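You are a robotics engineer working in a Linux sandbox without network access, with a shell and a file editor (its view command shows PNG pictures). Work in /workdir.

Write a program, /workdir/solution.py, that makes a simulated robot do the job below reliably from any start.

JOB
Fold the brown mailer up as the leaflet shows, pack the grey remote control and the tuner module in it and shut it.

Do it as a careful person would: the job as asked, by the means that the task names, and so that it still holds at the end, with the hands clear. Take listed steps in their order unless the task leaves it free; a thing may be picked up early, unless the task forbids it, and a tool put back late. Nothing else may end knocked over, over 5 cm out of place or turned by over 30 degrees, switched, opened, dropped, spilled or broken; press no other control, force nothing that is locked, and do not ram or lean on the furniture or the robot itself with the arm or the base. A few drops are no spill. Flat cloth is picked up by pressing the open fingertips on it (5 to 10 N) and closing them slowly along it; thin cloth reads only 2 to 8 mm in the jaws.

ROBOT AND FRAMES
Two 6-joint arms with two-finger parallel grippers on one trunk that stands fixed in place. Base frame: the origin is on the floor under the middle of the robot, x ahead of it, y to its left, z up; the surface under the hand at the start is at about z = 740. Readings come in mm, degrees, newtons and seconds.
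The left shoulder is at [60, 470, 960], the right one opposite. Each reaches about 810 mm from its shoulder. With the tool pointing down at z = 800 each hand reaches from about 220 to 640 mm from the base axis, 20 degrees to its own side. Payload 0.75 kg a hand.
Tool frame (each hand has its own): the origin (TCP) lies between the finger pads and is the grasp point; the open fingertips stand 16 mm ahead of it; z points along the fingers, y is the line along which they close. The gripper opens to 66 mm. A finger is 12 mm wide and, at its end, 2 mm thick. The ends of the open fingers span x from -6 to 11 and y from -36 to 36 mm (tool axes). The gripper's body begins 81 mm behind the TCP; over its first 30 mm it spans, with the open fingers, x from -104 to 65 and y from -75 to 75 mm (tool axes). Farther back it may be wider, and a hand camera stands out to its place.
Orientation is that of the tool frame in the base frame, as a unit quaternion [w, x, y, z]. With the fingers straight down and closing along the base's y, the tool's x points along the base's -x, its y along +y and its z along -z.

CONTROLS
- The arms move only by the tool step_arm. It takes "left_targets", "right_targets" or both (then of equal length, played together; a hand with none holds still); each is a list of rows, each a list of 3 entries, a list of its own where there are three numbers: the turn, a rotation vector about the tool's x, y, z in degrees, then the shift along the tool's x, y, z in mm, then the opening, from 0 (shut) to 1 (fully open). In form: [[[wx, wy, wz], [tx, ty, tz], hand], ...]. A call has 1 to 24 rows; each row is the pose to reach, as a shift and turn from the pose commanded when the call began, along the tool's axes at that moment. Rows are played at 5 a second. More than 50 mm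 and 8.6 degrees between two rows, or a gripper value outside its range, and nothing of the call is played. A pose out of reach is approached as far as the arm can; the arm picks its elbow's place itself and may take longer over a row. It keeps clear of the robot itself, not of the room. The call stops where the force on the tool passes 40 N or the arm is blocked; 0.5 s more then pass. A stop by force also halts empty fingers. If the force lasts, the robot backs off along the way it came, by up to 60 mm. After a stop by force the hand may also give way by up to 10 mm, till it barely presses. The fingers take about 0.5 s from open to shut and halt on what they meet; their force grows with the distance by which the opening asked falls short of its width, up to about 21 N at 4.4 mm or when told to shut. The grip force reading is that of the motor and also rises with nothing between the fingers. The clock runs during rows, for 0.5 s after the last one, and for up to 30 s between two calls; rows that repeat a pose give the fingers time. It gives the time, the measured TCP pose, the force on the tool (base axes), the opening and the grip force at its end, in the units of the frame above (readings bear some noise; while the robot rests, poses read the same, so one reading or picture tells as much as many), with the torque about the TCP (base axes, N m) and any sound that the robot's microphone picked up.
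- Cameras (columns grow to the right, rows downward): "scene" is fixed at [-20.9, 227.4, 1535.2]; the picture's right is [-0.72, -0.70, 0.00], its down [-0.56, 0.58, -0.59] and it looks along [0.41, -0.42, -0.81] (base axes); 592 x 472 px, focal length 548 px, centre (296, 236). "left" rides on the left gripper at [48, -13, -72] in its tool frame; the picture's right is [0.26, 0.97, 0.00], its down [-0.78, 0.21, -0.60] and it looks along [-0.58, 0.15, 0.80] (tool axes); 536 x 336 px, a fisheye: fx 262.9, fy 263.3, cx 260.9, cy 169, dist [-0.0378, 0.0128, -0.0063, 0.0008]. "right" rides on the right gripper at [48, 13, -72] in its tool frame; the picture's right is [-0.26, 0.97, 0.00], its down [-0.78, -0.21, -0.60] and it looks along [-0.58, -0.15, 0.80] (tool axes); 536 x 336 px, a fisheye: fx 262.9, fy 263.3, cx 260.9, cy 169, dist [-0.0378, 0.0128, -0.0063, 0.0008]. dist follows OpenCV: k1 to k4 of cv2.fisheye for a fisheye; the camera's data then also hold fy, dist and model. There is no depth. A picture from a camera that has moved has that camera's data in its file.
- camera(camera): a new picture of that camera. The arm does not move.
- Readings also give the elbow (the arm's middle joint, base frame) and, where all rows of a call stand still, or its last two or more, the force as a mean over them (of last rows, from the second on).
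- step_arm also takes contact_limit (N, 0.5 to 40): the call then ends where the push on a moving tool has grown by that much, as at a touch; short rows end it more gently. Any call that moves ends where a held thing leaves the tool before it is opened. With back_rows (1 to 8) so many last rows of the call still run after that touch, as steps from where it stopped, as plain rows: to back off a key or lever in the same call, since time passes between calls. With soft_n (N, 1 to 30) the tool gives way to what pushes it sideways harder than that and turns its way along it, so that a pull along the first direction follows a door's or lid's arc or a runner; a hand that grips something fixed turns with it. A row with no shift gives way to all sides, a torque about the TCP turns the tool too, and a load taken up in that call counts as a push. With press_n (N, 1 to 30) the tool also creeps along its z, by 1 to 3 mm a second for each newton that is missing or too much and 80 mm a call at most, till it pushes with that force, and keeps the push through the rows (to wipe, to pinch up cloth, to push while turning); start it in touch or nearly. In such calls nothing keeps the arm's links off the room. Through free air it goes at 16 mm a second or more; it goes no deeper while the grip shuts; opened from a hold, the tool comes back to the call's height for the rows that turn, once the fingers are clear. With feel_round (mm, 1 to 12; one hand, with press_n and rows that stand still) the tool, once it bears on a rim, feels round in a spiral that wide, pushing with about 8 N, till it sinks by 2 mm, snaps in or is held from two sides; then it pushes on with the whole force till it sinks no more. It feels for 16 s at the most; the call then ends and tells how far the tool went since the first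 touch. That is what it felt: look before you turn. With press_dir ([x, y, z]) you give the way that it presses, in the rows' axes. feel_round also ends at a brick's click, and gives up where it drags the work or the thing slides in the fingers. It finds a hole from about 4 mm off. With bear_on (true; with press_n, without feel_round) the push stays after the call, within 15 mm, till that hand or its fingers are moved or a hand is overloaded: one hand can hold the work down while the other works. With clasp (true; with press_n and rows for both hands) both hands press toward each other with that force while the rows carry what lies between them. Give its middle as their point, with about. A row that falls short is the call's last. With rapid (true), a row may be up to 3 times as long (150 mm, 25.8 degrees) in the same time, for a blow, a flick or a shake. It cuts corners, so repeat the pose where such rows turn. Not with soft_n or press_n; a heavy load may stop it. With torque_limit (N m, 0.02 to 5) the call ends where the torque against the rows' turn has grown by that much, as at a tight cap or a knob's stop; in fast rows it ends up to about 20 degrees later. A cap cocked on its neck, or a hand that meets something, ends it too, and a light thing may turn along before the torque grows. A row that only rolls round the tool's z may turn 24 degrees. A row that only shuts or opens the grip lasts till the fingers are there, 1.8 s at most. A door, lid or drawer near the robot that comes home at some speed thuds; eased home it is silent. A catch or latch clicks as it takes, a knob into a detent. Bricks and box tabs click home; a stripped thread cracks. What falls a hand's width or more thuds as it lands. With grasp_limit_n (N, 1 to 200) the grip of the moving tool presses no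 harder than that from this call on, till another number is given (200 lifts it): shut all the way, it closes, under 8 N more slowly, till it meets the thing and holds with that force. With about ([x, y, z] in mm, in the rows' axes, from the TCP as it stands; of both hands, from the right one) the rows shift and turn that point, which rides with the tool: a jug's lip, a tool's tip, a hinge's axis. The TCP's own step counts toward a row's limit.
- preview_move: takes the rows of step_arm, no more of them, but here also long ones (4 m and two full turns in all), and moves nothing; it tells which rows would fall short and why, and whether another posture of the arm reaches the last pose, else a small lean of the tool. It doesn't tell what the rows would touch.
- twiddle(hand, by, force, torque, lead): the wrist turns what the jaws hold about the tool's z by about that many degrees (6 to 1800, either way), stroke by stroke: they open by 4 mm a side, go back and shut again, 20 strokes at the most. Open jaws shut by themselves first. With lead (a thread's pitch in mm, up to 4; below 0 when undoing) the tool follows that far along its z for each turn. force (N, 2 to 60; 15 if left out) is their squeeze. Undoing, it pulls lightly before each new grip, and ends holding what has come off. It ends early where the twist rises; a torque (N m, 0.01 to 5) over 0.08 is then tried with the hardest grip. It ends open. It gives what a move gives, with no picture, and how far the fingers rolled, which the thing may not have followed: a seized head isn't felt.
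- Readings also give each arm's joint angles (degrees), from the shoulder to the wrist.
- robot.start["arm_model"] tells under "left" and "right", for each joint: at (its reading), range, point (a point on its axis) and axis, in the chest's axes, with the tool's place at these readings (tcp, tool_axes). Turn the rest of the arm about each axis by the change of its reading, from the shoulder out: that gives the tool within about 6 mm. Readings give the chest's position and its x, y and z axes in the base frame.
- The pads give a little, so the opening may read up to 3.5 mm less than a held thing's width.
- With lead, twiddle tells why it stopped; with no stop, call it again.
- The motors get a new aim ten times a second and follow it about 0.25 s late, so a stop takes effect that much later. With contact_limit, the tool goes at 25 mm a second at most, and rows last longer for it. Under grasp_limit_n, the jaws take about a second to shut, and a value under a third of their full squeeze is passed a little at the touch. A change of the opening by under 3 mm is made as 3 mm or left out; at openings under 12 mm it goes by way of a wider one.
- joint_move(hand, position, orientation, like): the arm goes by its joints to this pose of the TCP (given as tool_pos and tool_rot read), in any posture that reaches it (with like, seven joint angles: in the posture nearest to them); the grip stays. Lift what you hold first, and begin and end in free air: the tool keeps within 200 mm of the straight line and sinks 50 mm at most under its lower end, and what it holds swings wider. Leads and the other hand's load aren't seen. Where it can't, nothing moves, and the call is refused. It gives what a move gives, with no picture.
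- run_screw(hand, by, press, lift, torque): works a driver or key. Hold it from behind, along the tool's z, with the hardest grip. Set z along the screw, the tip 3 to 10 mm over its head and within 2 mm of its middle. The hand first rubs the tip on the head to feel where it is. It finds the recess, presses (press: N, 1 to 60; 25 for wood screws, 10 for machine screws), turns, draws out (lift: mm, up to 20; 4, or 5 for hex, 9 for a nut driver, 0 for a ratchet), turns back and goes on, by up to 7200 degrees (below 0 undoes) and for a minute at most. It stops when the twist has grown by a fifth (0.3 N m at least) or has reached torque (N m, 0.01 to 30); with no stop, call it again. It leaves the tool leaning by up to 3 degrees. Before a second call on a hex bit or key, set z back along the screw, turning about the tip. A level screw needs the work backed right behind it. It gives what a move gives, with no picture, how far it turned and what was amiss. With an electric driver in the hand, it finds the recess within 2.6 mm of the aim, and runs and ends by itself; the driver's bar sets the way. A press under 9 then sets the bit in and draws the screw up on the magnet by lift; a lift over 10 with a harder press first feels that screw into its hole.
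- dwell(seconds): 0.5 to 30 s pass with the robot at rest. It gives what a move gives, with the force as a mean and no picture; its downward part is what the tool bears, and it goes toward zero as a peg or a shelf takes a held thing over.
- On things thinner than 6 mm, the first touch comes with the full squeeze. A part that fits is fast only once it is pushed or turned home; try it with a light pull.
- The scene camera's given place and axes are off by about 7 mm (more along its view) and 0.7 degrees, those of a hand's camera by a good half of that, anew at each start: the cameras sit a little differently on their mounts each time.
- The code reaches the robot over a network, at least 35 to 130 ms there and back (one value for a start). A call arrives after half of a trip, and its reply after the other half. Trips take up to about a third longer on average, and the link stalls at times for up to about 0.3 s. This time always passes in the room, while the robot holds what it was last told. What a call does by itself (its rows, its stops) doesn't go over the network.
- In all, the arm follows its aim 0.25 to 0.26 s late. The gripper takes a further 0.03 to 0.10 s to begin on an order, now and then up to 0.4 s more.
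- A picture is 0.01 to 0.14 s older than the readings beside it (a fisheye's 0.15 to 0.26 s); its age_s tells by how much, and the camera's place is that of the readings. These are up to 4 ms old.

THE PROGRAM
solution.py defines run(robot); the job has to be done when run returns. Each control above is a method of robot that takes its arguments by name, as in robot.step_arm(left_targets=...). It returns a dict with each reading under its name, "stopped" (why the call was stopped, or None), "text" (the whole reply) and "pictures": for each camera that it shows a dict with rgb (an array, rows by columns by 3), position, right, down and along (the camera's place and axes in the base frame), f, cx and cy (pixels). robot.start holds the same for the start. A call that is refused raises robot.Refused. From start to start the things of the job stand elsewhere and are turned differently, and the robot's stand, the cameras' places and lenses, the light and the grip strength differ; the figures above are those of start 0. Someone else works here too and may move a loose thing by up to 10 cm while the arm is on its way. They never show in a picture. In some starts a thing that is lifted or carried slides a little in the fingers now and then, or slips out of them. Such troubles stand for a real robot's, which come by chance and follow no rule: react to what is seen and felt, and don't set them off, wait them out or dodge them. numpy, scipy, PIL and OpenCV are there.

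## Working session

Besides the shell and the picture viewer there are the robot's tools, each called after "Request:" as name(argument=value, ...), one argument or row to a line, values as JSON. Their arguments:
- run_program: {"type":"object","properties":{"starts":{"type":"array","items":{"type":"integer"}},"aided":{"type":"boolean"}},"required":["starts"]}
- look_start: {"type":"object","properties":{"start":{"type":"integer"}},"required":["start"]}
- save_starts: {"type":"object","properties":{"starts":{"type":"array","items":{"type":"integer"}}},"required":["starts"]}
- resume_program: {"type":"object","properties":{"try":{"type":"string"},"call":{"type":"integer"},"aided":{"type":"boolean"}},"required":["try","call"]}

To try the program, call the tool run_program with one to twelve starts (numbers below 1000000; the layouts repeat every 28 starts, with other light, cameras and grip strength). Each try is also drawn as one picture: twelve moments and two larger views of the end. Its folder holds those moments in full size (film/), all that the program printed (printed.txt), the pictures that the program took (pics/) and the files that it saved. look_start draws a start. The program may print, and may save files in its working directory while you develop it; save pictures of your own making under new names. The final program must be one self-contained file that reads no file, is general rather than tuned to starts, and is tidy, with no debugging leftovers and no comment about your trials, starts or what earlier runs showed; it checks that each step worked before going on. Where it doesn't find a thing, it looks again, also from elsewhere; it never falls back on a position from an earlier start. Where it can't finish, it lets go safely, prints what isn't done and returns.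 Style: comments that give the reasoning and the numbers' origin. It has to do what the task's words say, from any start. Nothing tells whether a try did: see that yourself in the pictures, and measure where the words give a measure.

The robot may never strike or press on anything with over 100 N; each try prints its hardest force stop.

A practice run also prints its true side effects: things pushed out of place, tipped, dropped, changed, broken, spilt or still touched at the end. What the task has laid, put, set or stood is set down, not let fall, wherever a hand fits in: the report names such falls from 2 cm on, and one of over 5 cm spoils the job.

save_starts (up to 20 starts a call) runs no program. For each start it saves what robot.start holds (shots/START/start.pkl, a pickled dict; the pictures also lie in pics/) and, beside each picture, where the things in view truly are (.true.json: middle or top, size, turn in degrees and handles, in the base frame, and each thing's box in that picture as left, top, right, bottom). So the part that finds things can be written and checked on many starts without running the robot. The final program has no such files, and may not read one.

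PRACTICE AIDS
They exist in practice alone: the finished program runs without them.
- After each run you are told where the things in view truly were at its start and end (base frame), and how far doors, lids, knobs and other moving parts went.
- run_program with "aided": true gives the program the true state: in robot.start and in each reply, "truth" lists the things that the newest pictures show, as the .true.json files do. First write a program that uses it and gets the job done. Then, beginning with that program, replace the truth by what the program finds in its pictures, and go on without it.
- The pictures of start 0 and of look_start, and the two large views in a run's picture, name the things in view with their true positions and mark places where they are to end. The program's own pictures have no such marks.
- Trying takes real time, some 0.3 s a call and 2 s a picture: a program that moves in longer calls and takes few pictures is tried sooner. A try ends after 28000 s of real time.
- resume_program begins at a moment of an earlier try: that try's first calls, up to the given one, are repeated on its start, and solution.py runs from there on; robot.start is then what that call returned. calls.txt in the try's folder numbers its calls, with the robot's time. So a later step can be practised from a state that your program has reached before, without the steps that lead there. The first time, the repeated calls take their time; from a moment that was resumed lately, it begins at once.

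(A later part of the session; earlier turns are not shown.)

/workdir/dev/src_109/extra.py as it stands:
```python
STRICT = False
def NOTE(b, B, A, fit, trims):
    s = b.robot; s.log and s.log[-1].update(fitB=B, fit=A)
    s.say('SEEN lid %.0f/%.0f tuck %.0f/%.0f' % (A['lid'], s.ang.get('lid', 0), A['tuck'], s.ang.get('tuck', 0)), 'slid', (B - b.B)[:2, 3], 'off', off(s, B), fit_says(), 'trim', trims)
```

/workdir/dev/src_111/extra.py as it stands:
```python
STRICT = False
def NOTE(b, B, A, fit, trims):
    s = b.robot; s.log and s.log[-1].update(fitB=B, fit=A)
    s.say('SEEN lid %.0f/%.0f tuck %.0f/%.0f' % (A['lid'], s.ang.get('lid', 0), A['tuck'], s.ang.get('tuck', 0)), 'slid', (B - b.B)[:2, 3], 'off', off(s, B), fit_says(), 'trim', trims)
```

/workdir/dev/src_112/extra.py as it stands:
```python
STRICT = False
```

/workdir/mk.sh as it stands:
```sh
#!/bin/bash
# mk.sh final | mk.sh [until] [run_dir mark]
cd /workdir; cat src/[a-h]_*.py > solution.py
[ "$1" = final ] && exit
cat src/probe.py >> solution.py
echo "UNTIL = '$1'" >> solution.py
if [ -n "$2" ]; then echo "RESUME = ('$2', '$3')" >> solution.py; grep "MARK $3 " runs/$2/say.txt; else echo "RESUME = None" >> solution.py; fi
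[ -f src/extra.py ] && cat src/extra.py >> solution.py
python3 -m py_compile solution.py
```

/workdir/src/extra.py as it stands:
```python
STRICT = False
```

Request:
run_program(
  starts=[132,39],
  aided=true,
)

```text
start 132: the program ran to its end; ended at 427 s after 215 calls; force stops 0; side effects: none; picture: runs/131_start132/film.png
truly, at the start (base frame, mm): brown mailer middle [378.0, -158.0, 741.0], turned -57.0 degrees; grey remote control middle [566.0, -400.0, 749.0], turned 11.0 degrees; brown mailer inside top [381.0, -156.0, 743.0], turned -57.0 degrees; tuner module middle [533.0, 161.0, 748.0], turned 36.0 degrees; brown mailer right front ear middle [369.0, -301.0, 741.0], turned to -0.0 degrees (shut 90.0, open 0.0); brown mailer right outer wall middle [445.0, -262.0, 741.0], turned to -0.0 degrees (shut 90.0, open 0.0); brown mailer right wall top middle [464.0, -290.0, 741.0], turned to 0.0 degrees (shut 90.0, open 0.0); brown mailer right inner wall middle [482.0, -318.0, 741.0], turned to 0.0 degrees (shut 90.0, open 0.0); caddy middle [480.0, 483.0, 754.0], turned -90.0 degrees; brown mailer front wall middle [305.0, -205.0, 741.0], turned to 0.0 degrees (shut 90.0, open 0.0); brown mailer right back ear middle [512.0, -208.0, 741.0], turned to 0.0 degrees (shut 90.0, open 0.0); brown mailer back wall middle [451.0, -111.0, 741.0], turned to -0.0 degrees (shut 90.0, open 0.0); lens brush middle [375.0, 327.0, 789.0], turned -90.0 degrees; air blower middle [450.0, 327.0, 796.0], turned -90.0 degrees; brown mailer left front ear middle [243.0, -109.0, 741.0], turned to -0.0 degrees (shut 90.0, open 0.0); brown mailer right lid wing middle [580.0, -151.0, 741.0], turned to 0.0 degrees (shut 90.0, open 0.0)
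truly, at the end (base frame, mm): brown mailer middle [383.0, -9.0, 741.0], turned -90.0 degrees; grey remote control middle [563.0, -434.0, 749.0], turned -5.0 degrees; brown mailer inside top [387.0, -9.0, 743.0], turned -90.0 degrees; tuner module middle [555.0, 202.0, 748.0], turned 6.0 degrees; lens brush middle [375.0, 327.0, 789.0], turned -90.0 degrees; air blower middle [450.0, 327.0, 796.0], turned -90.0 degrees; brown mailer right inner wall middle [383.0, -197.0, 755.0], turned to 26.9 degrees (shut 90.0, open 0.0); brown mailer left inner wall middle [382.0, 176.0, 760.0], turned to 34.4 degrees (shut 90.0, open 0.0); swab tube middle [525.0, 327.0, 785.0], turned -90.0 degrees; brown mailer right wall top middle [383.0, -167.0, 742.0], turned to 0.7 degrees (shut 90.0, open 0.0); brown mailer left wall top middle [382.0, 148.0, 742.0], turned to 0.8 degrees (shut 90.0, open 0.0); brown mailer right front ear middle [297.0, -103.0, 766.0], turned to 83.1 degrees (shut 90.0, open 0.0); brown mailer right outer wall middle [383.0, -133.0, 742.0], turned to 0.0 degrees (shut 90.0, open 0.0); brown mailer left outer wall middle [382.0, 115.0, 742.0], turned to 0.6 degrees (shut 90.0, open 0.0); brown mailer left front ear middle [297.0, 84.0, 766.0], turned to 81.9 degrees (shut 90.0, open 0.0); screen cleaner middle [600.0, 327.0, 792.0], turned -90.0 degrees
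truly, parts that move: brown mailer right front ear turns from 90 (shut) to 0 (open) degrees: -0 at the start, -0 to 161.1 on the way, 83.1 at the end; brown mailer right outer wall turns from 90 (shut) to 0 (open) degrees: -0 at the start, -0.1 to 2.6 on the way, 0 at the end; brown mailer right wall top turns from 90 (shut) to 0 (open) degrees: 0 at the start, 0 to 13.1 on the way, 0.7 at the end; brown mailer right inner wall turns from 90 (shut) to 0 (open) degrees: 0 at the start, 0 to 58.1 on the way, 26.9 at the end; brown mailer front wall turns from 90 (shut) to 0 (open) degrees: 0 at the start, 0 to 0.2 on the way, 0.2 at the end; brown mailer right back ear turns from 90 (shut) to 0 (open) degrees: 0 at the start, 0 to 159.1 on the way, 82.5 at the end; brown mailer back wall turns from 90 (shut) to 0 (open) degrees: -0 at the start, -0 to -0 on the way, 0 at the end; brown mailer left front ear turns from 90 (shut) to 0 (open) degrees: -0 at the start, -0 to 159.7 on the way, 81.9 at the end
ok

start 39: the program ran to its end; ended at 412 s after 197 calls; force stops 0; side effects: none; picture: runs/131_start39/film.png
truly, at the start (base frame, mm): brown mailer middle [340.0, 21.0, 741.0], turned -67.0 degrees; grey remote control middle [476.0, -299.0, 749.0], turned 159.0 degrees; brown mailer inside top [344.0, 22.0, 743.0], turned -67.0 degrees; tuner module middle [535.0, 278.0, 748.0], turned 138.0 degrees; brown mailer right wall top middle [401.0, -125.0, 741.0], turned to 0.0 degrees (shut 90.0, open 0.0); brown mailer right inner wall middle [413.0, -156.0, 741.0], turned to 0.0 degrees (shut 90.0, open 0.0); brown mailer right outer wall middle [388.0, -94.0, 741.0], turned to -0.0 degrees (shut 90.0, open 0.0); brown mailer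 right front ear middle [305.0, -118.0, 741.0], turned to -0.0 degrees (shut 90.0, open 0.0); brown mailer right back ear middle [463.0, -53.0, 741.0], turned to 0.0 degrees (shut 90.0, open 0.0); brown mailer front wall middle [260.0, -13.0, 741.0], turned to 0.0 degrees (shut 90.0, open 0.0); brown mailer left back ear middle [375.0, 160.0, 741.0], turned to 0.0 degrees (shut 90.0, open 0.0); brown mailer back wall middle [420.0, 54.0, 741.0], turned to -0.0 degrees (shut 90.0, open 0.0); brown mailer right lid wing middle [540.0, -10.0, 741.0], turned to 0.0 degrees (shut 90.0, open 0.0); brown mailer left wall top middle [279.0, 166.0, 741.0], turned to 0.0 degrees (shut 90.0, open 0.0); brown mailer left outer wall middle [292.0, 135.0, 741.0], turned to -0.0 degrees (shut 90.0, open 0.0); brown mailer left inner wall middle [267.0, 197.0, 741.0], turned to 0.0 degrees (shut 90.0, open 0.0)
truly, at the end (base frame, mm): brown mailer middle [365.0, -10.0, 741.0], turned -90.0 degrees; grey remote control middle [476.0, -299.0, 749.0], turned 159.0 degrees; brown mailer inside top [369.0, -10.0, 743.0], turned -90.0 degrees; tuner module middle [535.0, 278.0, 748.0], turned 138.0 degrees; lens brush middle [325.0, 427.0, 789.0], turned -90.0 degrees; air blower middle [400.0, 427.0, 796.0], turned -90.0 degrees; swab tube middle [475.0, 427.0, 785.0], turned -90.0 degrees; brown mailer right inner wall middle [366.0, -197.0, 757.0], turned to 29.3 degrees (shut 90.0, open 0.0); brown mailer left inner wall middle [364.0, 178.0, 754.0], turned to 22.3 degrees (shut 90.0, open 0.0); brown mailer right wall top middle [366.0, -168.0, 742.0], turned to 0.5 degrees (shut 90.0, open 0.0); brown mailer left wall top middle [364.0, 148.0, 742.0], turned to 2.2 degrees (shut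 90.0, open 0.0); screen cleaner middle [550.0, 427.0, 792.0], turned -90.0 degrees; brown mailer right outer wall middle [365.0, -134.0, 742.0], turned to 0.0 degrees (shut 90.0, open 0.0); brown mailer right front ear middle [280.0, -104.0, 766.0], turned to 82.0 degrees (shut 90.0, open 0.0); brown mailer left outer wall middle [364.0, 114.0, 742.0], turned to 0.0 degrees (shut 90.0, open 0.0); brown mailer left front ear middle [279.0, 83.0, 766.0], turned to 80.8 degrees (shut 90.0, open 0.0)
truly, parts that move: brown mailer right wall top turns from 90 (shut) to 0 (open) degrees: 0 at the start, 0 to 13.1 on the way, 0.5 at the end; brown mailer right inner wall turns from 90 (shut) to 0 (open) degrees: 0 at the start, 0 to 62.9 on the way, 29.3 at the end; brown mailer right outer wall turns from 90 (shut) to 0 (open) degrees: -0 at the start, -0.1 to 2.9 on the way, 0 at the end; brown mailer right front ear turns from 90 (shut) to 0 (open) degrees: -0 at the start, -0 to 158.9 on the way, 82 at the end; brown mailer right back ear turns from 90 (shut) to 0 (open) degrees: 0 at the start, 0 to 158 on the way, 81.9 at the end; brown mailer front wall turns from 90 (shut) to 0 (open) degrees: 0 at the start, 0 to 0.3 on the way, 0 at the end; brown mailer left back ear turns from 90 (shut) to 0 (open) degrees: 0 at the start, 0 to 157.1 on the way, 81.2 at the end; brown mailer back wall turns from 90 (shut) to 0 (open) degrees: -0 at the start, -0 to 0.5 on the way, -0 at the end
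ok
```

```bash
cd /workdir && ./mk.sh final && python3 -m py_compile solution.py && md5sum solution.py && cp solution.py dev/final_132.py && awk 'length > 120' solution.py | wc -l
```

```text
ad0998098b33d5c477badbef0c40b086  solution.py
0
```

Request:
run_program(
  starts=[110,111,112,113,114,116],
)

```text
start 110: the program ran to its end; ended at 1204 s after 547 calls; force stops 0; side effects: none; picture: runs/132_start110/film.png
truly, at the start (base frame, mm): brown mailer middle [353.0, 32.0, 741.0], turned -97.0 degrees; grey remote control middle [506.0, -212.0, 749.0], turned 44.0 degrees; brown mailer inside top [357.0, 32.0, 743.0], turned -97.0 degrees; tuner module middle [545.0, 253.0, 748.0], turned 46.0 degrees; brown mailer left wall top middle [372.0, 189.0, 741.0], turned to 0.0 degrees (shut 90.0, open 0.0); brown mailer left outer wall middle [368.0, 155.0, 741.0], turned to -0.0 degrees (shut 90.0, open 0.0); brown mailer left inner wall middle [377.0, 222.0, 741.0], turned to 0.0 degrees (shut 90.0, open 0.0); brown mailer left back ear middle [452.0, 135.0, 741.0], turned to 0.0 degrees (shut 90.0, open 0.0); brown mailer left front ear middle [282.0, 157.0, 741.0], turned to -0.0 degrees (shut 90.0, open 0.0); brown mailer right wall top middle [333.0, -124.0, 741.0], turned to 0.0 degrees (shut 90.0, open 0.0); brown mailer right outer wall middle [337.0, -91.0, 741.0], turned to -0.0 degrees (shut 90.0, open 0.0); brown mailer right inner wall middle [329.0, -157.0, 741.0], turned to 0.0 degrees (shut 90.0, open 0.0); brown mailer right front ear middle [253.0, -71.0, 741.0], turned to -0.0 degrees (shut 90.0, open 0.0); brown mailer right back ear middle [423.0, -93.0, 741.0], turned to 0.0 degrees (shut 90.0, open 0.0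); brown mailer back wall middle [439.0, 21.0, 741.0], turned to -0.0 degrees (shut 90.0, open 0.0); brown mailer left lid wing middle [537.0, 114.0, 741.0], turned to 0.0 degrees (shut 90.0, open 0.0)
truly, at the end (base frame, mm): brown mailer middle [358.0, -2.0, 741.0], turned -91.0 degrees; grey remote control middle [390.0, 3.0, 752.0], turned -180.0 degrees; brown mailer inside top [362.0, -2.0, 743.0], turned -91.0 degrees; tuner module middle [330.0, 4.0, 751.0], turned -1.0 degrees; swab tube middle [475.0, 477.0, 785.0], turned -90.0 degrees; brown mailer right wall top middle [357.0, -92.0, 803.0], turned to 87.7 degrees (shut 90.0, open 0.0); brown mailer left wall top middle [359.0, 88.0, 803.0], turned to 87.1 degrees (shut 90.0, open 0.0); brown mailer right outer wall middle [357.0, -96.0, 772.0], turned to 89.5 degrees (shut 90.0, open 0.0); brown mailer left outer wall middle [359.0, 91.0, 772.0], turned to 89.6 degrees (shut 90.0, open 0.0); brown mailer right inner wall middle [357.0, -88.0, 773.0], turned to 91.6 degrees (shut 90.0, open 0.0); brown mailer right lid wing middle [358.0, -83.0, 778.0], turned to 91.7 degrees (shut 90.0, open 0.0); brown mailer left inner wall middle [359.0, 84.0, 773.0], turned to 92.2 degrees (shut 90.0, open 0.0); brown mailer left lid wing middle [360.0, 79.0, 778.0], turned to 93.3 degrees (shut 90.0, open 0.0); screen cleaner middle [550.0, 477.0, 792.0], turned -90.0 degrees; brown mailer lid middle [359.0, -2.0, 800.0], turned to 91.4 degrees (shut 90.0, open 0.0); brown mailer front wall middle [301.0, -1.0, 772.0], turned to 89.3 degrees (shut 90.0, open 0.0)
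truly, parts that move: brown mailer left wall top turns from 90 (shut) to 0 (open) degrees: 0 at the start, 0 to 90.7 on the way, 87.1 at the end; brown mailer left outer wall turns from 90 (shut) to 0 (open) degrees: -0 at the start, -0.1 to 90.4 on the way, 89.6 at the end; brown mailer left inner wall turns from 90 (shut) to 0 (open) degrees: 0 at the start, 0 to 110.8 on the way, 92.2 at the end; brown mailer left back ear turns from 90 (shut) to 0 (open) degrees: 0 at the start, 0 to 156.7 on the way, 89.5 at the end; brown mailer left front ear turns from 90 (shut) to 0 (open) degrees: -0 at the start, -0.1 to 157.6 on the way, 89.5 at the end; brown mailer right wall top turns from 90 (shut) to 0 (open) degrees: 0 at the start, -0.3 to 89.4 on the way, 87.7 at the end; brown mailer right outer wall turns from 90 (shut) to 0 (open) degrees: -0 at the start, -1 to 90.4 on the way, 89.5 at the end; brown mailer right inner wall turns from 90 (shut) to 0 (open) degrees: 0 at the start, -0.5 to 108.5 on the way, 91.6 at the end
The mailer is folded, packed and shut.

start 111: the program ran to its end; ended at 1078 s after 511 calls; force stops 0; side effects: none; picture: runs/132_start111/film.png
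truly, at the start (base frame, mm): brown mailer middle [352.0, -115.0, 741.0], turned -65.0 degrees; grey remote control middle [347.0, -419.0, 749.0], turned -129.0 degrees; brown mailer inside top [355.0, -113.0, 743.0], turned -65.0 degrees; tuner module middle [386.0, 183.0, 748.0], turned -13.0 degrees; brown mailer right front ear middle [324.0, -256.0, 741.0], turned to -0.0 degrees (shut 90.0, open 0.0); brown mailer left back ear middle [380.0, 26.0, 741.0], turned to 0.0 degrees (shut 90.0, open 0.0); brown mailer left outer wall middle [298.0, -3.0, 741.0], turned to -0.0 degrees (shut 90.0, open 0.0); brown mailer left wall top middle [284.0, 27.0, 741.0], turned to 0.0 degrees (shut 90.0, open 0.0); brown mailer left inner wall middle [270.0, 58.0, 741.0], turned to 0.0 degrees (shut 90.0, open 0.0); brown mailer right wall top middle [420.0, -258.0, 741.0], turned to 0.0 degrees (shut 90.0, open 0.0); brown mailer right inner wall middle [434.0, -288.0, 741.0], turned to 0.0 degrees (shut 90.0, open 0.0); brown mailer right outer wall middle [405.0, -227.0, 741.0], turned to -0.0 degrees (shut 90.0, open 0.0); brown mailer left lid wing middle [463.0, 54.0, 741.0], turned to 0.0 degrees (shut 90.0, open 0.0); brown mailer back wall middle [430.0, -78.0, 741.0], turned to -0.0 degrees (shut 90.0, open 0.0); brown mailer left front ear middle [225.0, -48.0, 741.0], turned to -0.0 degrees (shut 90.0, open 0.0); brown mailer front wall middle [273.0, -152.0, 741.0], turned to 0.0 degrees (shut 90.0, open 0.0)
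truly, at the end (base frame, mm): brown mailer middle [355.0, -40.0, 741.0], turned -90.0 degrees; grey remote control middle [386.0, -35.0, 752.0], turned 179.0 degrees; brown mailer inside top [359.0, -40.0, 743.0], turned -90.0 degrees; tuner module middle [333.0, -36.0, 751.0], turned -1.0 degrees; lens brush middle [325.0, 327.0, 789.0], turned -90.0 degrees; air blower middle [400.0, 327.0, 796.0], turned -90.0 degrees; swab tube middle [475.0, 327.0, 785.0], turned -90.0 degrees; brown mailer right wall top middle [355.0, -131.0, 802.0], turned to 91.2 degrees (shut 90.0, open 0.0); brown mailer right outer wall middle [355.0, -134.0, 772.0], turned to 89.6 degrees (shut 90.0, open 0.0); brown mailer right lid wing middle [355.0, -122.0, 778.0], turned to 91.3 degrees (shut 90.0, open 0.0); brown mailer right inner wall middle [355.0, -127.0, 772.0], turned to 88.1 degrees (shut 90.0, open 0.0); screen cleaner middle [550.0, 327.0, 792.0], turned -90.0 degrees; caddy middle [430.0, 483.0, 754.0], turned -90.0 degrees; brown mailer left wall top middle [355.0, 50.0, 802.0], turned to 92.7 degrees (shut 90.0, open 0.0); brown mailer lid middle [355.0, -40.0, 800.0], turned to 91.3 degrees (shut 90.0, open 0.0); brown mailer left outer wall middle [355.0, 53.0, 772.0], turned to 89.6 degrees (shut 90.0, open 0.0)
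truly, parts that move: brown mailer right front ear turns from 90 (shut) to 0 (open) degrees: -0 at the start, -0 to 158.7 on the way, 89.5 at the end; brown mailer left back ear turns from 90 (shut) to 0 (open) degrees: 0 at the start, 0 to 158.9 on the way, 89.5 at the end; brown mailer left outer wall turns from 90 (shut) to 0 (open) degrees: -0 at the start, -0.1 to 90.4 on the way, 89.6 at the end; brown mailer left wall top turns from 90 (shut) to 0 (open) degrees: 0 at the start, 0 to 94 on the way, 92.7 at the end; brown mailer left inner wall turns from 90 (shut) to 0 (open) degrees: 0 at the start, -0.1 to 110 on the way, 86.6 at the end; brown mailer right wall top turns from 90 (shut) to 0 (open) degrees: 0 at the start, 0 to 95 on the way, 91.2 at the end; brown mailer right inner wall turns from 90 (shut) to 0 (open) degrees: 0 at the start, 0 to 107 on the way, 88.1 at the end; brown mailer right outer wall turns from 90 (shut) to 0 (open) degrees: -0 at the start, -0.1 to 90.3 on the way, 89.6 at the end
The mailer is folded, packed and shut.

start 112: the program ran to its end; ended at 1067 s after 516 calls; force stops 0; side effects: none; picture: runs/132_start112/film.png
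truly, at the start (base frame, mm): brown mailer middle [361.0, -106.0, 741.0], turned -63.0 degrees; grey remote control middle [426.0, -423.0, 749.0], turned -47.0 degrees; brown mailer inside top [365.0, -104.0, 743.0], turned -63.0 degrees; tuner module middle [397.0, 141.0, 748.0], turned -163.0 degrees; brown mailer left back ear middle [386.0, 35.0, 741.0], turned to 0.0 degrees (shut 90.0, open 0.0); brown mailer left wall top middle [290.0, 35.0, 741.0], turned to 0.0 degrees (shut 90.0, open 0.0); brown mailer left outer wall middle [305.0, 5.0, 741.0], turned to -0.0 degrees (shut 90.0, open 0.0); brown mailer left inner wall middle [275.0, 65.0, 741.0], turned to 0.0 degrees (shut 90.0, open 0.0); brown mailer left lid wing middle [469.0, 65.0, 741.0], turned to 0.0 degrees (shut 90.0, open 0.0); brown mailer left front ear middle [233.0, -42.0, 741.0], turned to -0.0 degrees (shut 90.0, open 0.0); brown mailer back wall middle [439.0, -67.0, 741.0], turned to -0.0 degrees (shut 90.0, open 0.0); brown mailer lid middle [515.0, -28.0, 741.0], turned to -0.0 degrees (shut 90.0, open 0.0); brown mailer right front ear middle [337.0, -247.0, 741.0], turned to -0.0 degrees (shut 90.0, open 0.0); brown mailer front wall middle [284.0, -145.0, 741.0], turned to 0.0 degrees (shut 90.0, open 0.0); brown mailer right wall top middle [432.0, -247.0, 741.0], turned to 0.0 degrees (shut 90.0, open 0.0); brown mailer right inner wall middle [447.0, -276.0, 741.0], turned to 0.0 degrees (shut 90.0, open 0.0)
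truly, at the end (base frame, mm): brown mailer middle [364.0, -44.0, 741.0], turned -91.0 degrees; grey remote control middle [396.0, -37.0, 752.0], turned -1.0 degrees; tuner module middle [344.0, -50.0, 751.0], turned 179.0 degrees; lens brush middle [325.0, 327.0, 789.0], turned -90.0 degrees; air blower middle [400.0, 327.0, 796.0], turned -90.0 degrees; swab tube middle [475.0, 327.0, 785.0], turned -90.0 degrees; brown mailer right wall top middle [363.0, -134.0, 802.0], turned to 91.8 degrees (shut 90.0, open 0.0); brown mailer right outer wall middle [363.0, -137.0, 772.0], turned to 89.6 degrees (shut 90.0, open 0.0); brown mailer right lid wing middle [364.0, -125.0, 778.0], turned to 92.4 degrees (shut 90.0, open 0.0); brown mailer right inner wall middle [363.0, -130.0, 772.0], turned to 87.5 degrees (shut 90.0, open 0.0); screen cleaner middle [550.0, 327.0, 792.0], turned -90.0 degrees; caddy middle [430.0, 483.0, 754.0], turned -90.0 degrees; brown mailer left wall top middle [365.0, 46.0, 802.0], turned to 93.8 degrees (shut 90.0, open 0.0); brown mailer lid middle [364.0, -44.0, 800.0], turned to 91.3 degrees (shut 90.0, open 0.0); brown mailer left outer wall middle [365.0, 50.0, 772.0], turned to 89.6 degrees (shut 90.0, open 0.0); brown mailer front wall middle [307.0, -43.0, 772.0], turned to 89.3 degrees (shut 90.0, open 0.0)
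truly, parts that move: brown mailer left back ear turns from 90 (shut) to 0 (open) degrees: 0 at the start, 0 to 157.9 on the way, 89.5 at the end; brown mailer left wall top turns from 90 (shut) to 0 (open) degrees: 0 at the start, -0.1 to 94.7 on the way, 93.8 at the end; brown mailer left outer wall turns from 90 (shut) to 0 (open) degrees: -0 at the start, -0.1 to 90.4 on the way, 89.6 at the end; brown mailer left inner wall turns from 90 (shut) to 0 (open) degrees: 0 at the start, -0.1 to 107.2 on the way, 85.5 at the end; brown mailer left lid wing turns from 90 (shut) to 0 (open) degrees: 0 at the start, 0 to 172 on the way, 91.4 at the end; brown mailer left front ear turns from 90 (shut) to 0 (open) degrees: -0 at the start, -0.1 to 158.3 on the way, 89.5 at the end; brown mailer back wall turns from 90 (shut) to 0 (open) degrees: -0 at the start, -0 to 91.3 on the way, 91.1 at the end; brown mailer lid turns from 90 (shut) to 0 (open) degrees: -0 at the start, -3.4 to 91.3 on the way, 91.3 at the end
The mailer is folded, packed and shut.

start 113: the program ran to its end; ended at 1047 s after 495 calls; force stops 0; side effects: none; picture: runs/132_start113/film.png
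truly, at the start (base frame, mm): brown mailer middle [330.0, 71.0, 741.0], turned -116.0 degrees; grey remote control middle [354.0, -310.0, 749.0], turned -173.0 degrees; brown mailer inside top [333.0, 69.0, 743.0], turned -116.0 degrees; tuner module middle [609.0, 355.0, 748.0], turned -167.0 degrees; lens brush middle [325.0, 527.0, 789.0], turned -90.0 degrees; brown mailer right outer wall middle [275.0, -41.0, 741.0], turned to -0.0 degrees (shut 90.0, open 0.0); caddy middle [430.0, 683.0, 754.0], turned -90.0 degrees; brown mailer right wall top middle [260.0, -71.0, 741.0], turned to 0.0 degrees (shut 90.0, open 0.0); brown mailer right inner wall middle [246.0, -101.0, 741.0], turned to 0.0 degrees (shut 90.0, open 0.0); brown mailer right back ear middle [356.0, -70.0, 741.0], turned to 0.0 degrees (shut 90.0, open 0.0); air blower middle [400.0, 527.0, 796.0], turned -90.0 degrees; brown mailer right front ear middle [202.0, 5.0, 741.0], turned to -0.0 degrees (shut 90.0, open 0.0); brown mailer back wall middle [408.0, 32.0, 741.0], turned to -0.0 degrees (shut 90.0, open 0.0); brown mailer right lid wing middle [439.0, -100.0, 741.0], turned to 0.0 degrees (shut 90.0, open 0.0); brown mailer front wall middle [252.0, 109.0, 741.0], turned to 0.0 degrees (shut 90.0, open 0.0); swab tube middle [475.0, 527.0, 785.0], turned -90.0 degrees
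truly, at the end (base frame, mm): brown mailer middle [358.0, 0.0, 741.0], turned -90.0 degrees; grey remote control middle [388.0, 5.0, 752.0], turned 1.0 degrees; tuner module middle [329.0, -9.0, 751.0], turned 179.0 degrees; lens brush middle [325.0, 527.0, 789.0], turned -90.0 degrees; air blower middle [400.0, 527.0, 796.0], turned -90.0 degrees; brown mailer right wall top middle [358.0, -91.0, 802.0], turned to 90.9 degrees (shut 90.0, open 0.0); brown mailer left wall top middle [358.0, 90.0, 802.0], turned to 94.2 degrees (shut 90.0, open 0.0); brown mailer right outer wall middle [358.0, -94.0, 772.0], turned to 89.5 degrees (shut 90.0, open 0.0); swab tube middle [475.0, 527.0, 785.0], turned -90.0 degrees; brown mailer right inner wall middle [358.0, -87.0, 772.0], turned to 88.5 degrees (shut 90.0, open 0.0); brown mailer right lid wing middle [359.0, -81.0, 778.0], turned to 92.2 degrees (shut 90.0, open 0.0); brown mailer left outer wall middle [358.0, 93.0, 772.0], turned to 89.6 degrees (shut 90.0, open 0.0); brown mailer left lid wing middle [359.0, 81.0, 778.0], turned to 91.5 degrees (shut 90.0, open 0.0); brown mailer left inner wall middle [358.0, 86.0, 772.0], turned to 85.1 degrees (shut 90.0, open 0.0); screen cleaner middle [550.0, 527.0, 792.0], turned -90.0 degrees; brown mailer lid middle [359.0, 0.0, 800.0], turned to 91.4 degrees (shut 90.0, open 0.0)
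truly, parts that move: brown mailer right outer wall turns from 90 (shut) to 0 (open) degrees: -0 at the start, -0.1 to 90.4 on the way, 89.5 at the end; brown mailer right wall top turns from 90 (shut) to 0 (open) degrees: 0 at the start, 0 to 93.9 on the way, 90.9 at the end; brown mailer right inner wall turns from 90 (shut) to 0 (open) degrees: 0 at the start, 0 to 108.9 on the way, 88.5 at the end; brown mailer right back ear turns from 90 (shut) to 0 (open) degrees: 0 at the start, 0 to 158.5 on the way, 89.5 at the end; brown mailer right front ear turns from 90 (shut) to 0 (open) degrees: -0 at the start, -0 to 158.7 on the way, 89.5 at the end; brown mailer back wall turns from 90 (shut) to 0 (open) degrees: -0 at the start, -0 to 91.3 on the way, 91 at the end; brown mailer right lid wing turns from 90 (shut) to 0 (open) degrees: 0 at the start, -1.4 to 172 on the way, 92.2 at the end; brown mailer front wall turns from 90 (shut) to 0 (open) degrees: 0 at the start, 0 to 92.2 on the way, 89.3 at the end
The mailer is folded, packed and shut.

start 114: the program ran to its end; ended at 1015 s after 478 calls; force stops 0; side effects: none; picture: runs/132_start114/film.png
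truly, at the start (base frame, mm): brown mailer middle [333.0, 73.0, 741.0], turned -105.0 degrees; grey remote control middle [523.0, -306.0, 749.0], turned 141.0 degrees; brown mailer inside top [337.0, 72.0, 743.0], turned -105.0 degrees; tuner module middle [510.0, 319.0, 748.0], turned 180.0 degrees; brown mailer right wall top middle [292.0, -79.0, 741.0], turned to 0.0 degrees (shut 90.0, open 0.0); brown mailer right outer wall middle [301.0, -46.0, 741.0], turned to -0.0 degrees (shut 90.0, open 0.0); brown mailer right inner wall middle [283.0, -111.0, 741.0], turned to 0.0 degrees (shut 90.0, open 0.0); brown mailer right front ear middle [220.0, -15.0, 741.0], turned to -0.0 degrees (shut 90.0, open 0.0); brown mailer left outer wall middle [366.0, 193.0, 741.0], turned to -0.0 degrees (shut 90.0, open 0.0); brown mailer left front ear middle [281.0, 207.0, 741.0], turned to -0.0 degrees (shut 90.0, open 0.0); brown mailer front wall middle [250.0, 96.0, 741.0], turned to 0.0 degrees (shut 90.0, open 0.0); brown mailer left wall top middle [375.0, 226.0, 741.0], turned to 0.0 degrees (shut 90.0, open 0.0); brown mailer right back ear middle [386.0, -60.0, 741.0], turned to 0.0 degrees (shut 90.0, open 0.0); brown mailer left inner wall middle [383.0, 258.0, 741.0], turned to 0.0 degrees (shut 90.0, open 0.0); brown mailer left back ear middle [446.0, 162.0, 741.0], turned to 0.0 degrees (shut 90.0, open 0.0); brown mailer back wall middle [417.0, 51.0, 741.0], turned to -0.0 degrees (shut 90.0, open 0.0)
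truly, at the end (base frame, mm): brown mailer middle [351.0, -11.0, 741.0], turned -92.0 degrees; grey remote control middle [383.0, -6.0, 752.0], turned 177.0 degrees; brown mailer inside top [355.0, -11.0, 743.0], turned -92.0 degrees; tuner module middle [334.0, -18.0, 751.0], turned 177.0 degrees; brown mailer right wall top middle [348.0, -101.0, 802.0], turned to 92.4 degrees (shut 90.0, open 0.0); brown mailer left wall top middle [354.0, 79.0, 802.0], turned to 94.2 degrees (shut 90.0, open 0.0); brown mailer right outer wall middle [348.0, -104.0, 772.0], turned to 89.6 degrees (shut 90.0, open 0.0); brown mailer right lid wing middle [349.0, -92.0, 778.0], turned to 91.4 degrees (shut 90.0, open 0.0); brown mailer right inner wall middle [348.0, -97.0, 772.0], turned to 87.0 degrees (shut 90.0, open 0.0); brown mailer left outer wall middle [354.0, 83.0, 772.0], turned to 89.6 degrees (shut 90.0, open 0.0); brown mailer left inner wall middle [353.0, 76.0, 772.0], turned to 85.1 degrees (shut 90.0, open 0.0); brown mailer left lid wing middle [354.0, 71.0, 778.0], turned to 91.4 degrees (shut 90.0, open 0.0); brown mailer lid middle [351.0, -11.0, 800.0], turned to 91.4 degrees (shut 90.0, open 0.0); brown mailer front wall middle [294.0, -9.0, 772.0], turned to 89.3 degrees (shut 90.0, open 0.0); brown mailer tuck flap middle [297.0, -9.0, 771.0], turned to 88.1 degrees (shut 90.0, open 0.0)
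truly, parts that move: brown mailer right wall top turns from 90 (shut) to 0 (open) degrees: 0 at the start, 0 to 94.7 on the way, 92.4 at the end; brown mailer right outer wall turns from 90 (shut) to 0 (open) degrees: -0 at the start, -0.1 to 90.4 on the way, 89.6 at the end; brown mailer right inner wall turns from 90 (shut) to 0 (open) degrees: 0 at the start, 0 to 110.2 on the way, 87 at the end; brown mailer right front ear turns from 90 (shut) to 0 (open) degrees: -0 at the start, -0 to 158.7 on the way, 89.5 at the end; brown mailer left outer wall turns from 90 (shut) to 0 (open) degrees: -0 at the start, -0.1 to 90.4 on the way, 89.6 at the end; brown mailer left front ear turns from 90 (shut) to 0 (open) degrees: -0 at the start, -0 to 160 on the way, 89.5 at the end; brown mailer front wall turns from 90 (shut) to 0 (open) degrees: 0 at the start, 0 to 92.1 on the way, 89.3 at the end; brown mailer left wall top turns from 90 (shut) to 0 (open) degrees: 0 at the start, 0 to 94.8 on the way, 94.2 at the end
The mailer is folded, packed and shut.

start 116: the program ran to its end; ended at 1041 s after 503 calls; force stops 0; side effects: none; picture: runs/132_start116/film.png
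truly, at the start (base frame, mm): brown mailer middle [367.0, 22.0, 741.0], turned -96.0 degrees; grey remote control middle [560.0, -171.0, 749.0], turned -102.0 degrees; brown mailer inside top [371.0, 22.0, 743.0], turned -96.0 degrees; tuner module middle [483.0, 320.0, 748.0], turned 82.0 degrees; brown mailer left inner wall middle [389.0, 212.0, 741.0], turned to 0.0 degrees (shut 90.0, open 0.0); brown mailer left wall top middle [385.0, 179.0, 741.0], turned to 0.0 degrees (shut 90.0, open 0.0); brown mailer left outer wall middle [381.0, 146.0, 741.0], turned to -0.0 degrees (shut 90.0, open 0.0); brown mailer left front ear middle [295.0, 146.0, 741.0], turned to -0.0 degrees (shut 90.0, open 0.0); brown mailer left back ear middle [465.0, 127.0, 741.0], turned to 0.0 degrees (shut 90.0, open 0.0); brown mailer front wall middle [281.0, 32.0, 741.0], turned to 0.0 degrees (shut 90.0, open 0.0); brown mailer left lid wing middle [551.0, 107.0, 741.0], turned to 0.0 degrees (shut 90.0, open 0.0); brown mailer back wall middle [454.0, 13.0, 741.0], turned to -0.0 degrees (shut 90.0, open 0.0); lens brush middle [375.0, 477.0, 789.0], turned -90.0 degrees; air blower middle [450.0, 477.0, 796.0], turned -90.0 degrees; brown mailer lid middle [539.0, 3.0, 741.0], turned to -0.0 degrees (shut 90.0, open 0.0); swab tube middle [525.0, 477.0, 785.0], turned -90.0 degrees
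truly, at the end (base frame, mm): brown mailer middle [361.0, -1.0, 741.0], turned -90.0 degrees; grey remote control middle [390.0, 4.0, 752.0], turned -179.0 degrees; brown mailer inside top [365.0, -1.0, 743.0], turned -90.0 degrees; tuner module middle [340.0, 4.0, 751.0], turned 0.0 degrees; lens brush middle [375.0, 477.0, 789.0], turned -90.0 degrees; air blower middle [450.0, 477.0, 796.0], turned -90.0 degrees; brown mailer right wall top middle [361.0, -91.0, 803.0], turned to 89.4 degrees (shut 90.0, open 0.0); brown mailer left wall top middle [360.0, 90.0, 802.0], turned to 91.9 degrees (shut 90.0, open 0.0); swab tube middle [525.0, 477.0, 785.0], turned -90.0 degrees; brown mailer right outer wall middle [361.0, -94.0, 772.0], turned to 89.5 degrees (shut 90.0, open 0.0); brown mailer right inner wall middle [361.0, -87.0, 773.0], turned to 90.0 degrees (shut 90.0, open 0.0); brown mailer right lid wing middle [362.0, -82.0, 778.0], turned to 91.5 degrees (shut 90.0, open 0.0); brown mailer left outer wall middle [360.0, 93.0, 772.0], turned to 89.6 degrees (shut 90.0, open 0.0); brown mailer left inner wall middle [360.0, 86.0, 772.0], turned to 87.4 degrees (shut 90.0, open 0.0); brown mailer left lid wing middle [361.0, 81.0, 778.0], turned to 91.7 degrees (shut 90.0, open 0.0); screen cleaner middle [600.0, 477.0, 792.0], turned -90.0 degrees
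truly, parts that move: brown mailer left inner wall turns from 90 (shut) to 0 (open) degrees: 0 at the start, 0 to 109.5 on the way, 87.4 at the end; brown mailer left wall top turns from 90 (shut) to 0 (open) degrees: 0 at the start, 0 to 95.1 on the way, 91.9 at the end; brown mailer left outer wall turns from 90 (shut) to 0 (open) degrees: -0 at the start, -0.1 to 90.4 on the way, 89.6 at the end; brown mailer left front ear turns from 90 (shut) to 0 (open) degrees: -0 at the start, -0 to 158.9 on the way, 89.5 at the end; brown mailer left back ear turns from 90 (shut) to 0 (open) degrees: 0 at the start, 0 to 158.7 on the way, 89.5 at the end; brown mailer front wall turns from 90 (shut) to 0 (open) degrees: 0 at the start, 0 to 91.9 on the way, 89.2 at the end; brown mailer left lid wing turns from 90 (shut) to 0 (open) degrees: 0 at the start, 0 to 172 on the way, 91.7 at the end; brown mailer back wall turns from 90 (shut) to 0 (open) degrees: -0 at the start, -0 to 91.3 on the way, 91 at the end
The mailer is folded, packed and shut.
```

View /workdir/runs/132_start110/film.png

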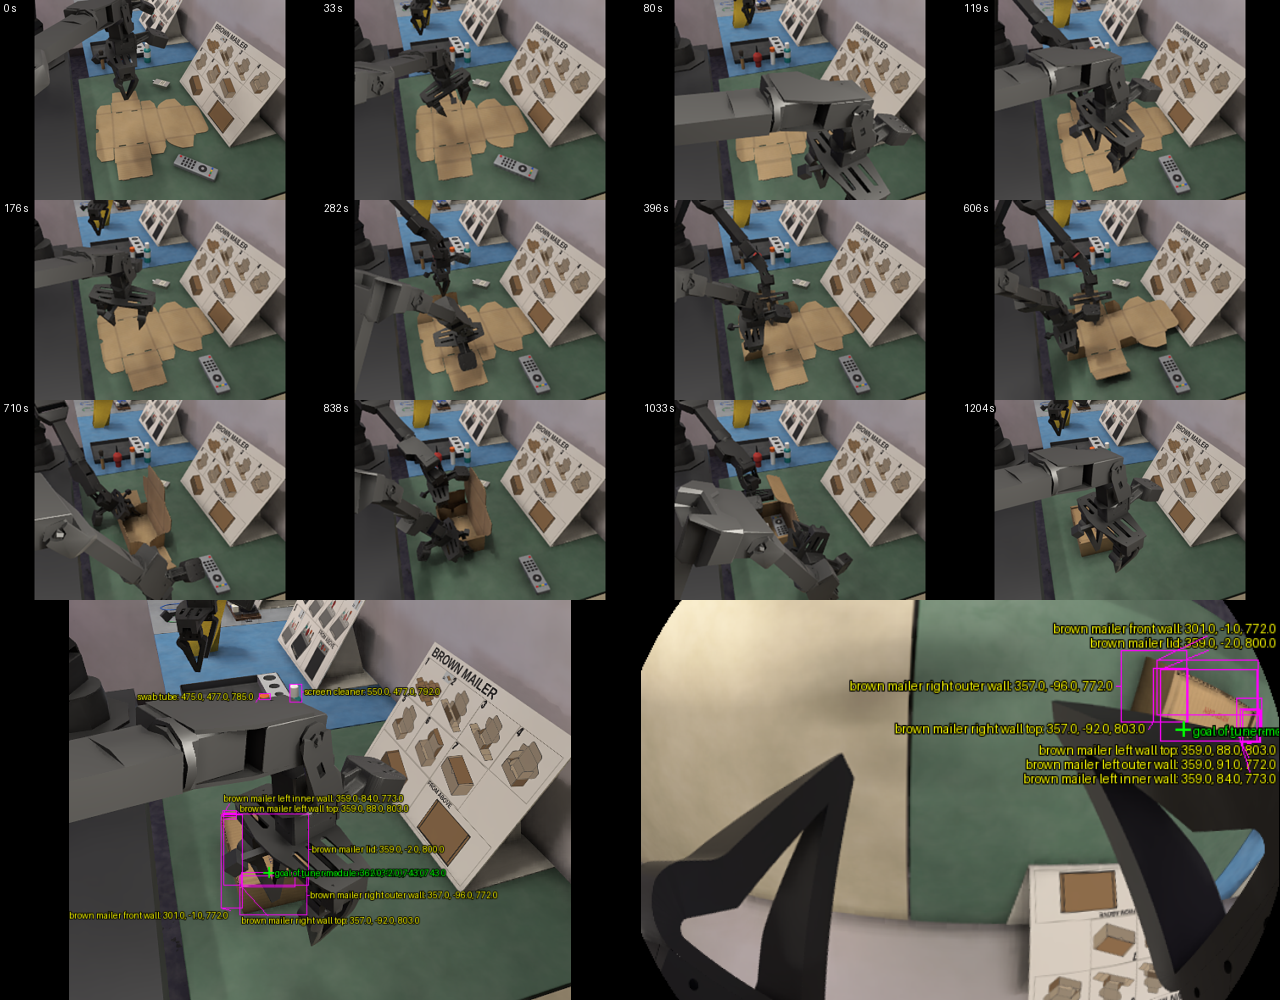

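```bash
cd /workdir && ls runs/132_start111 runs/132_start111/film; ls runs/132_start111/pics | tail -6
```

```text
runs/132_start111:
calls.txt
film
film.png
pics
printed.txt
solution.py

runs/132_start111/film:
00_0s.png
01_32s.png
02_73s.png
03_123s.png
04_179s.png
05_249s.png
06_350s.png
07_489s.png
08_643s.png
09_795s.png
10_930s.png
11_1078s.png
552_left.json
552_left.png
561_right.json
561_right.png
567_right.json
567_right.png
```

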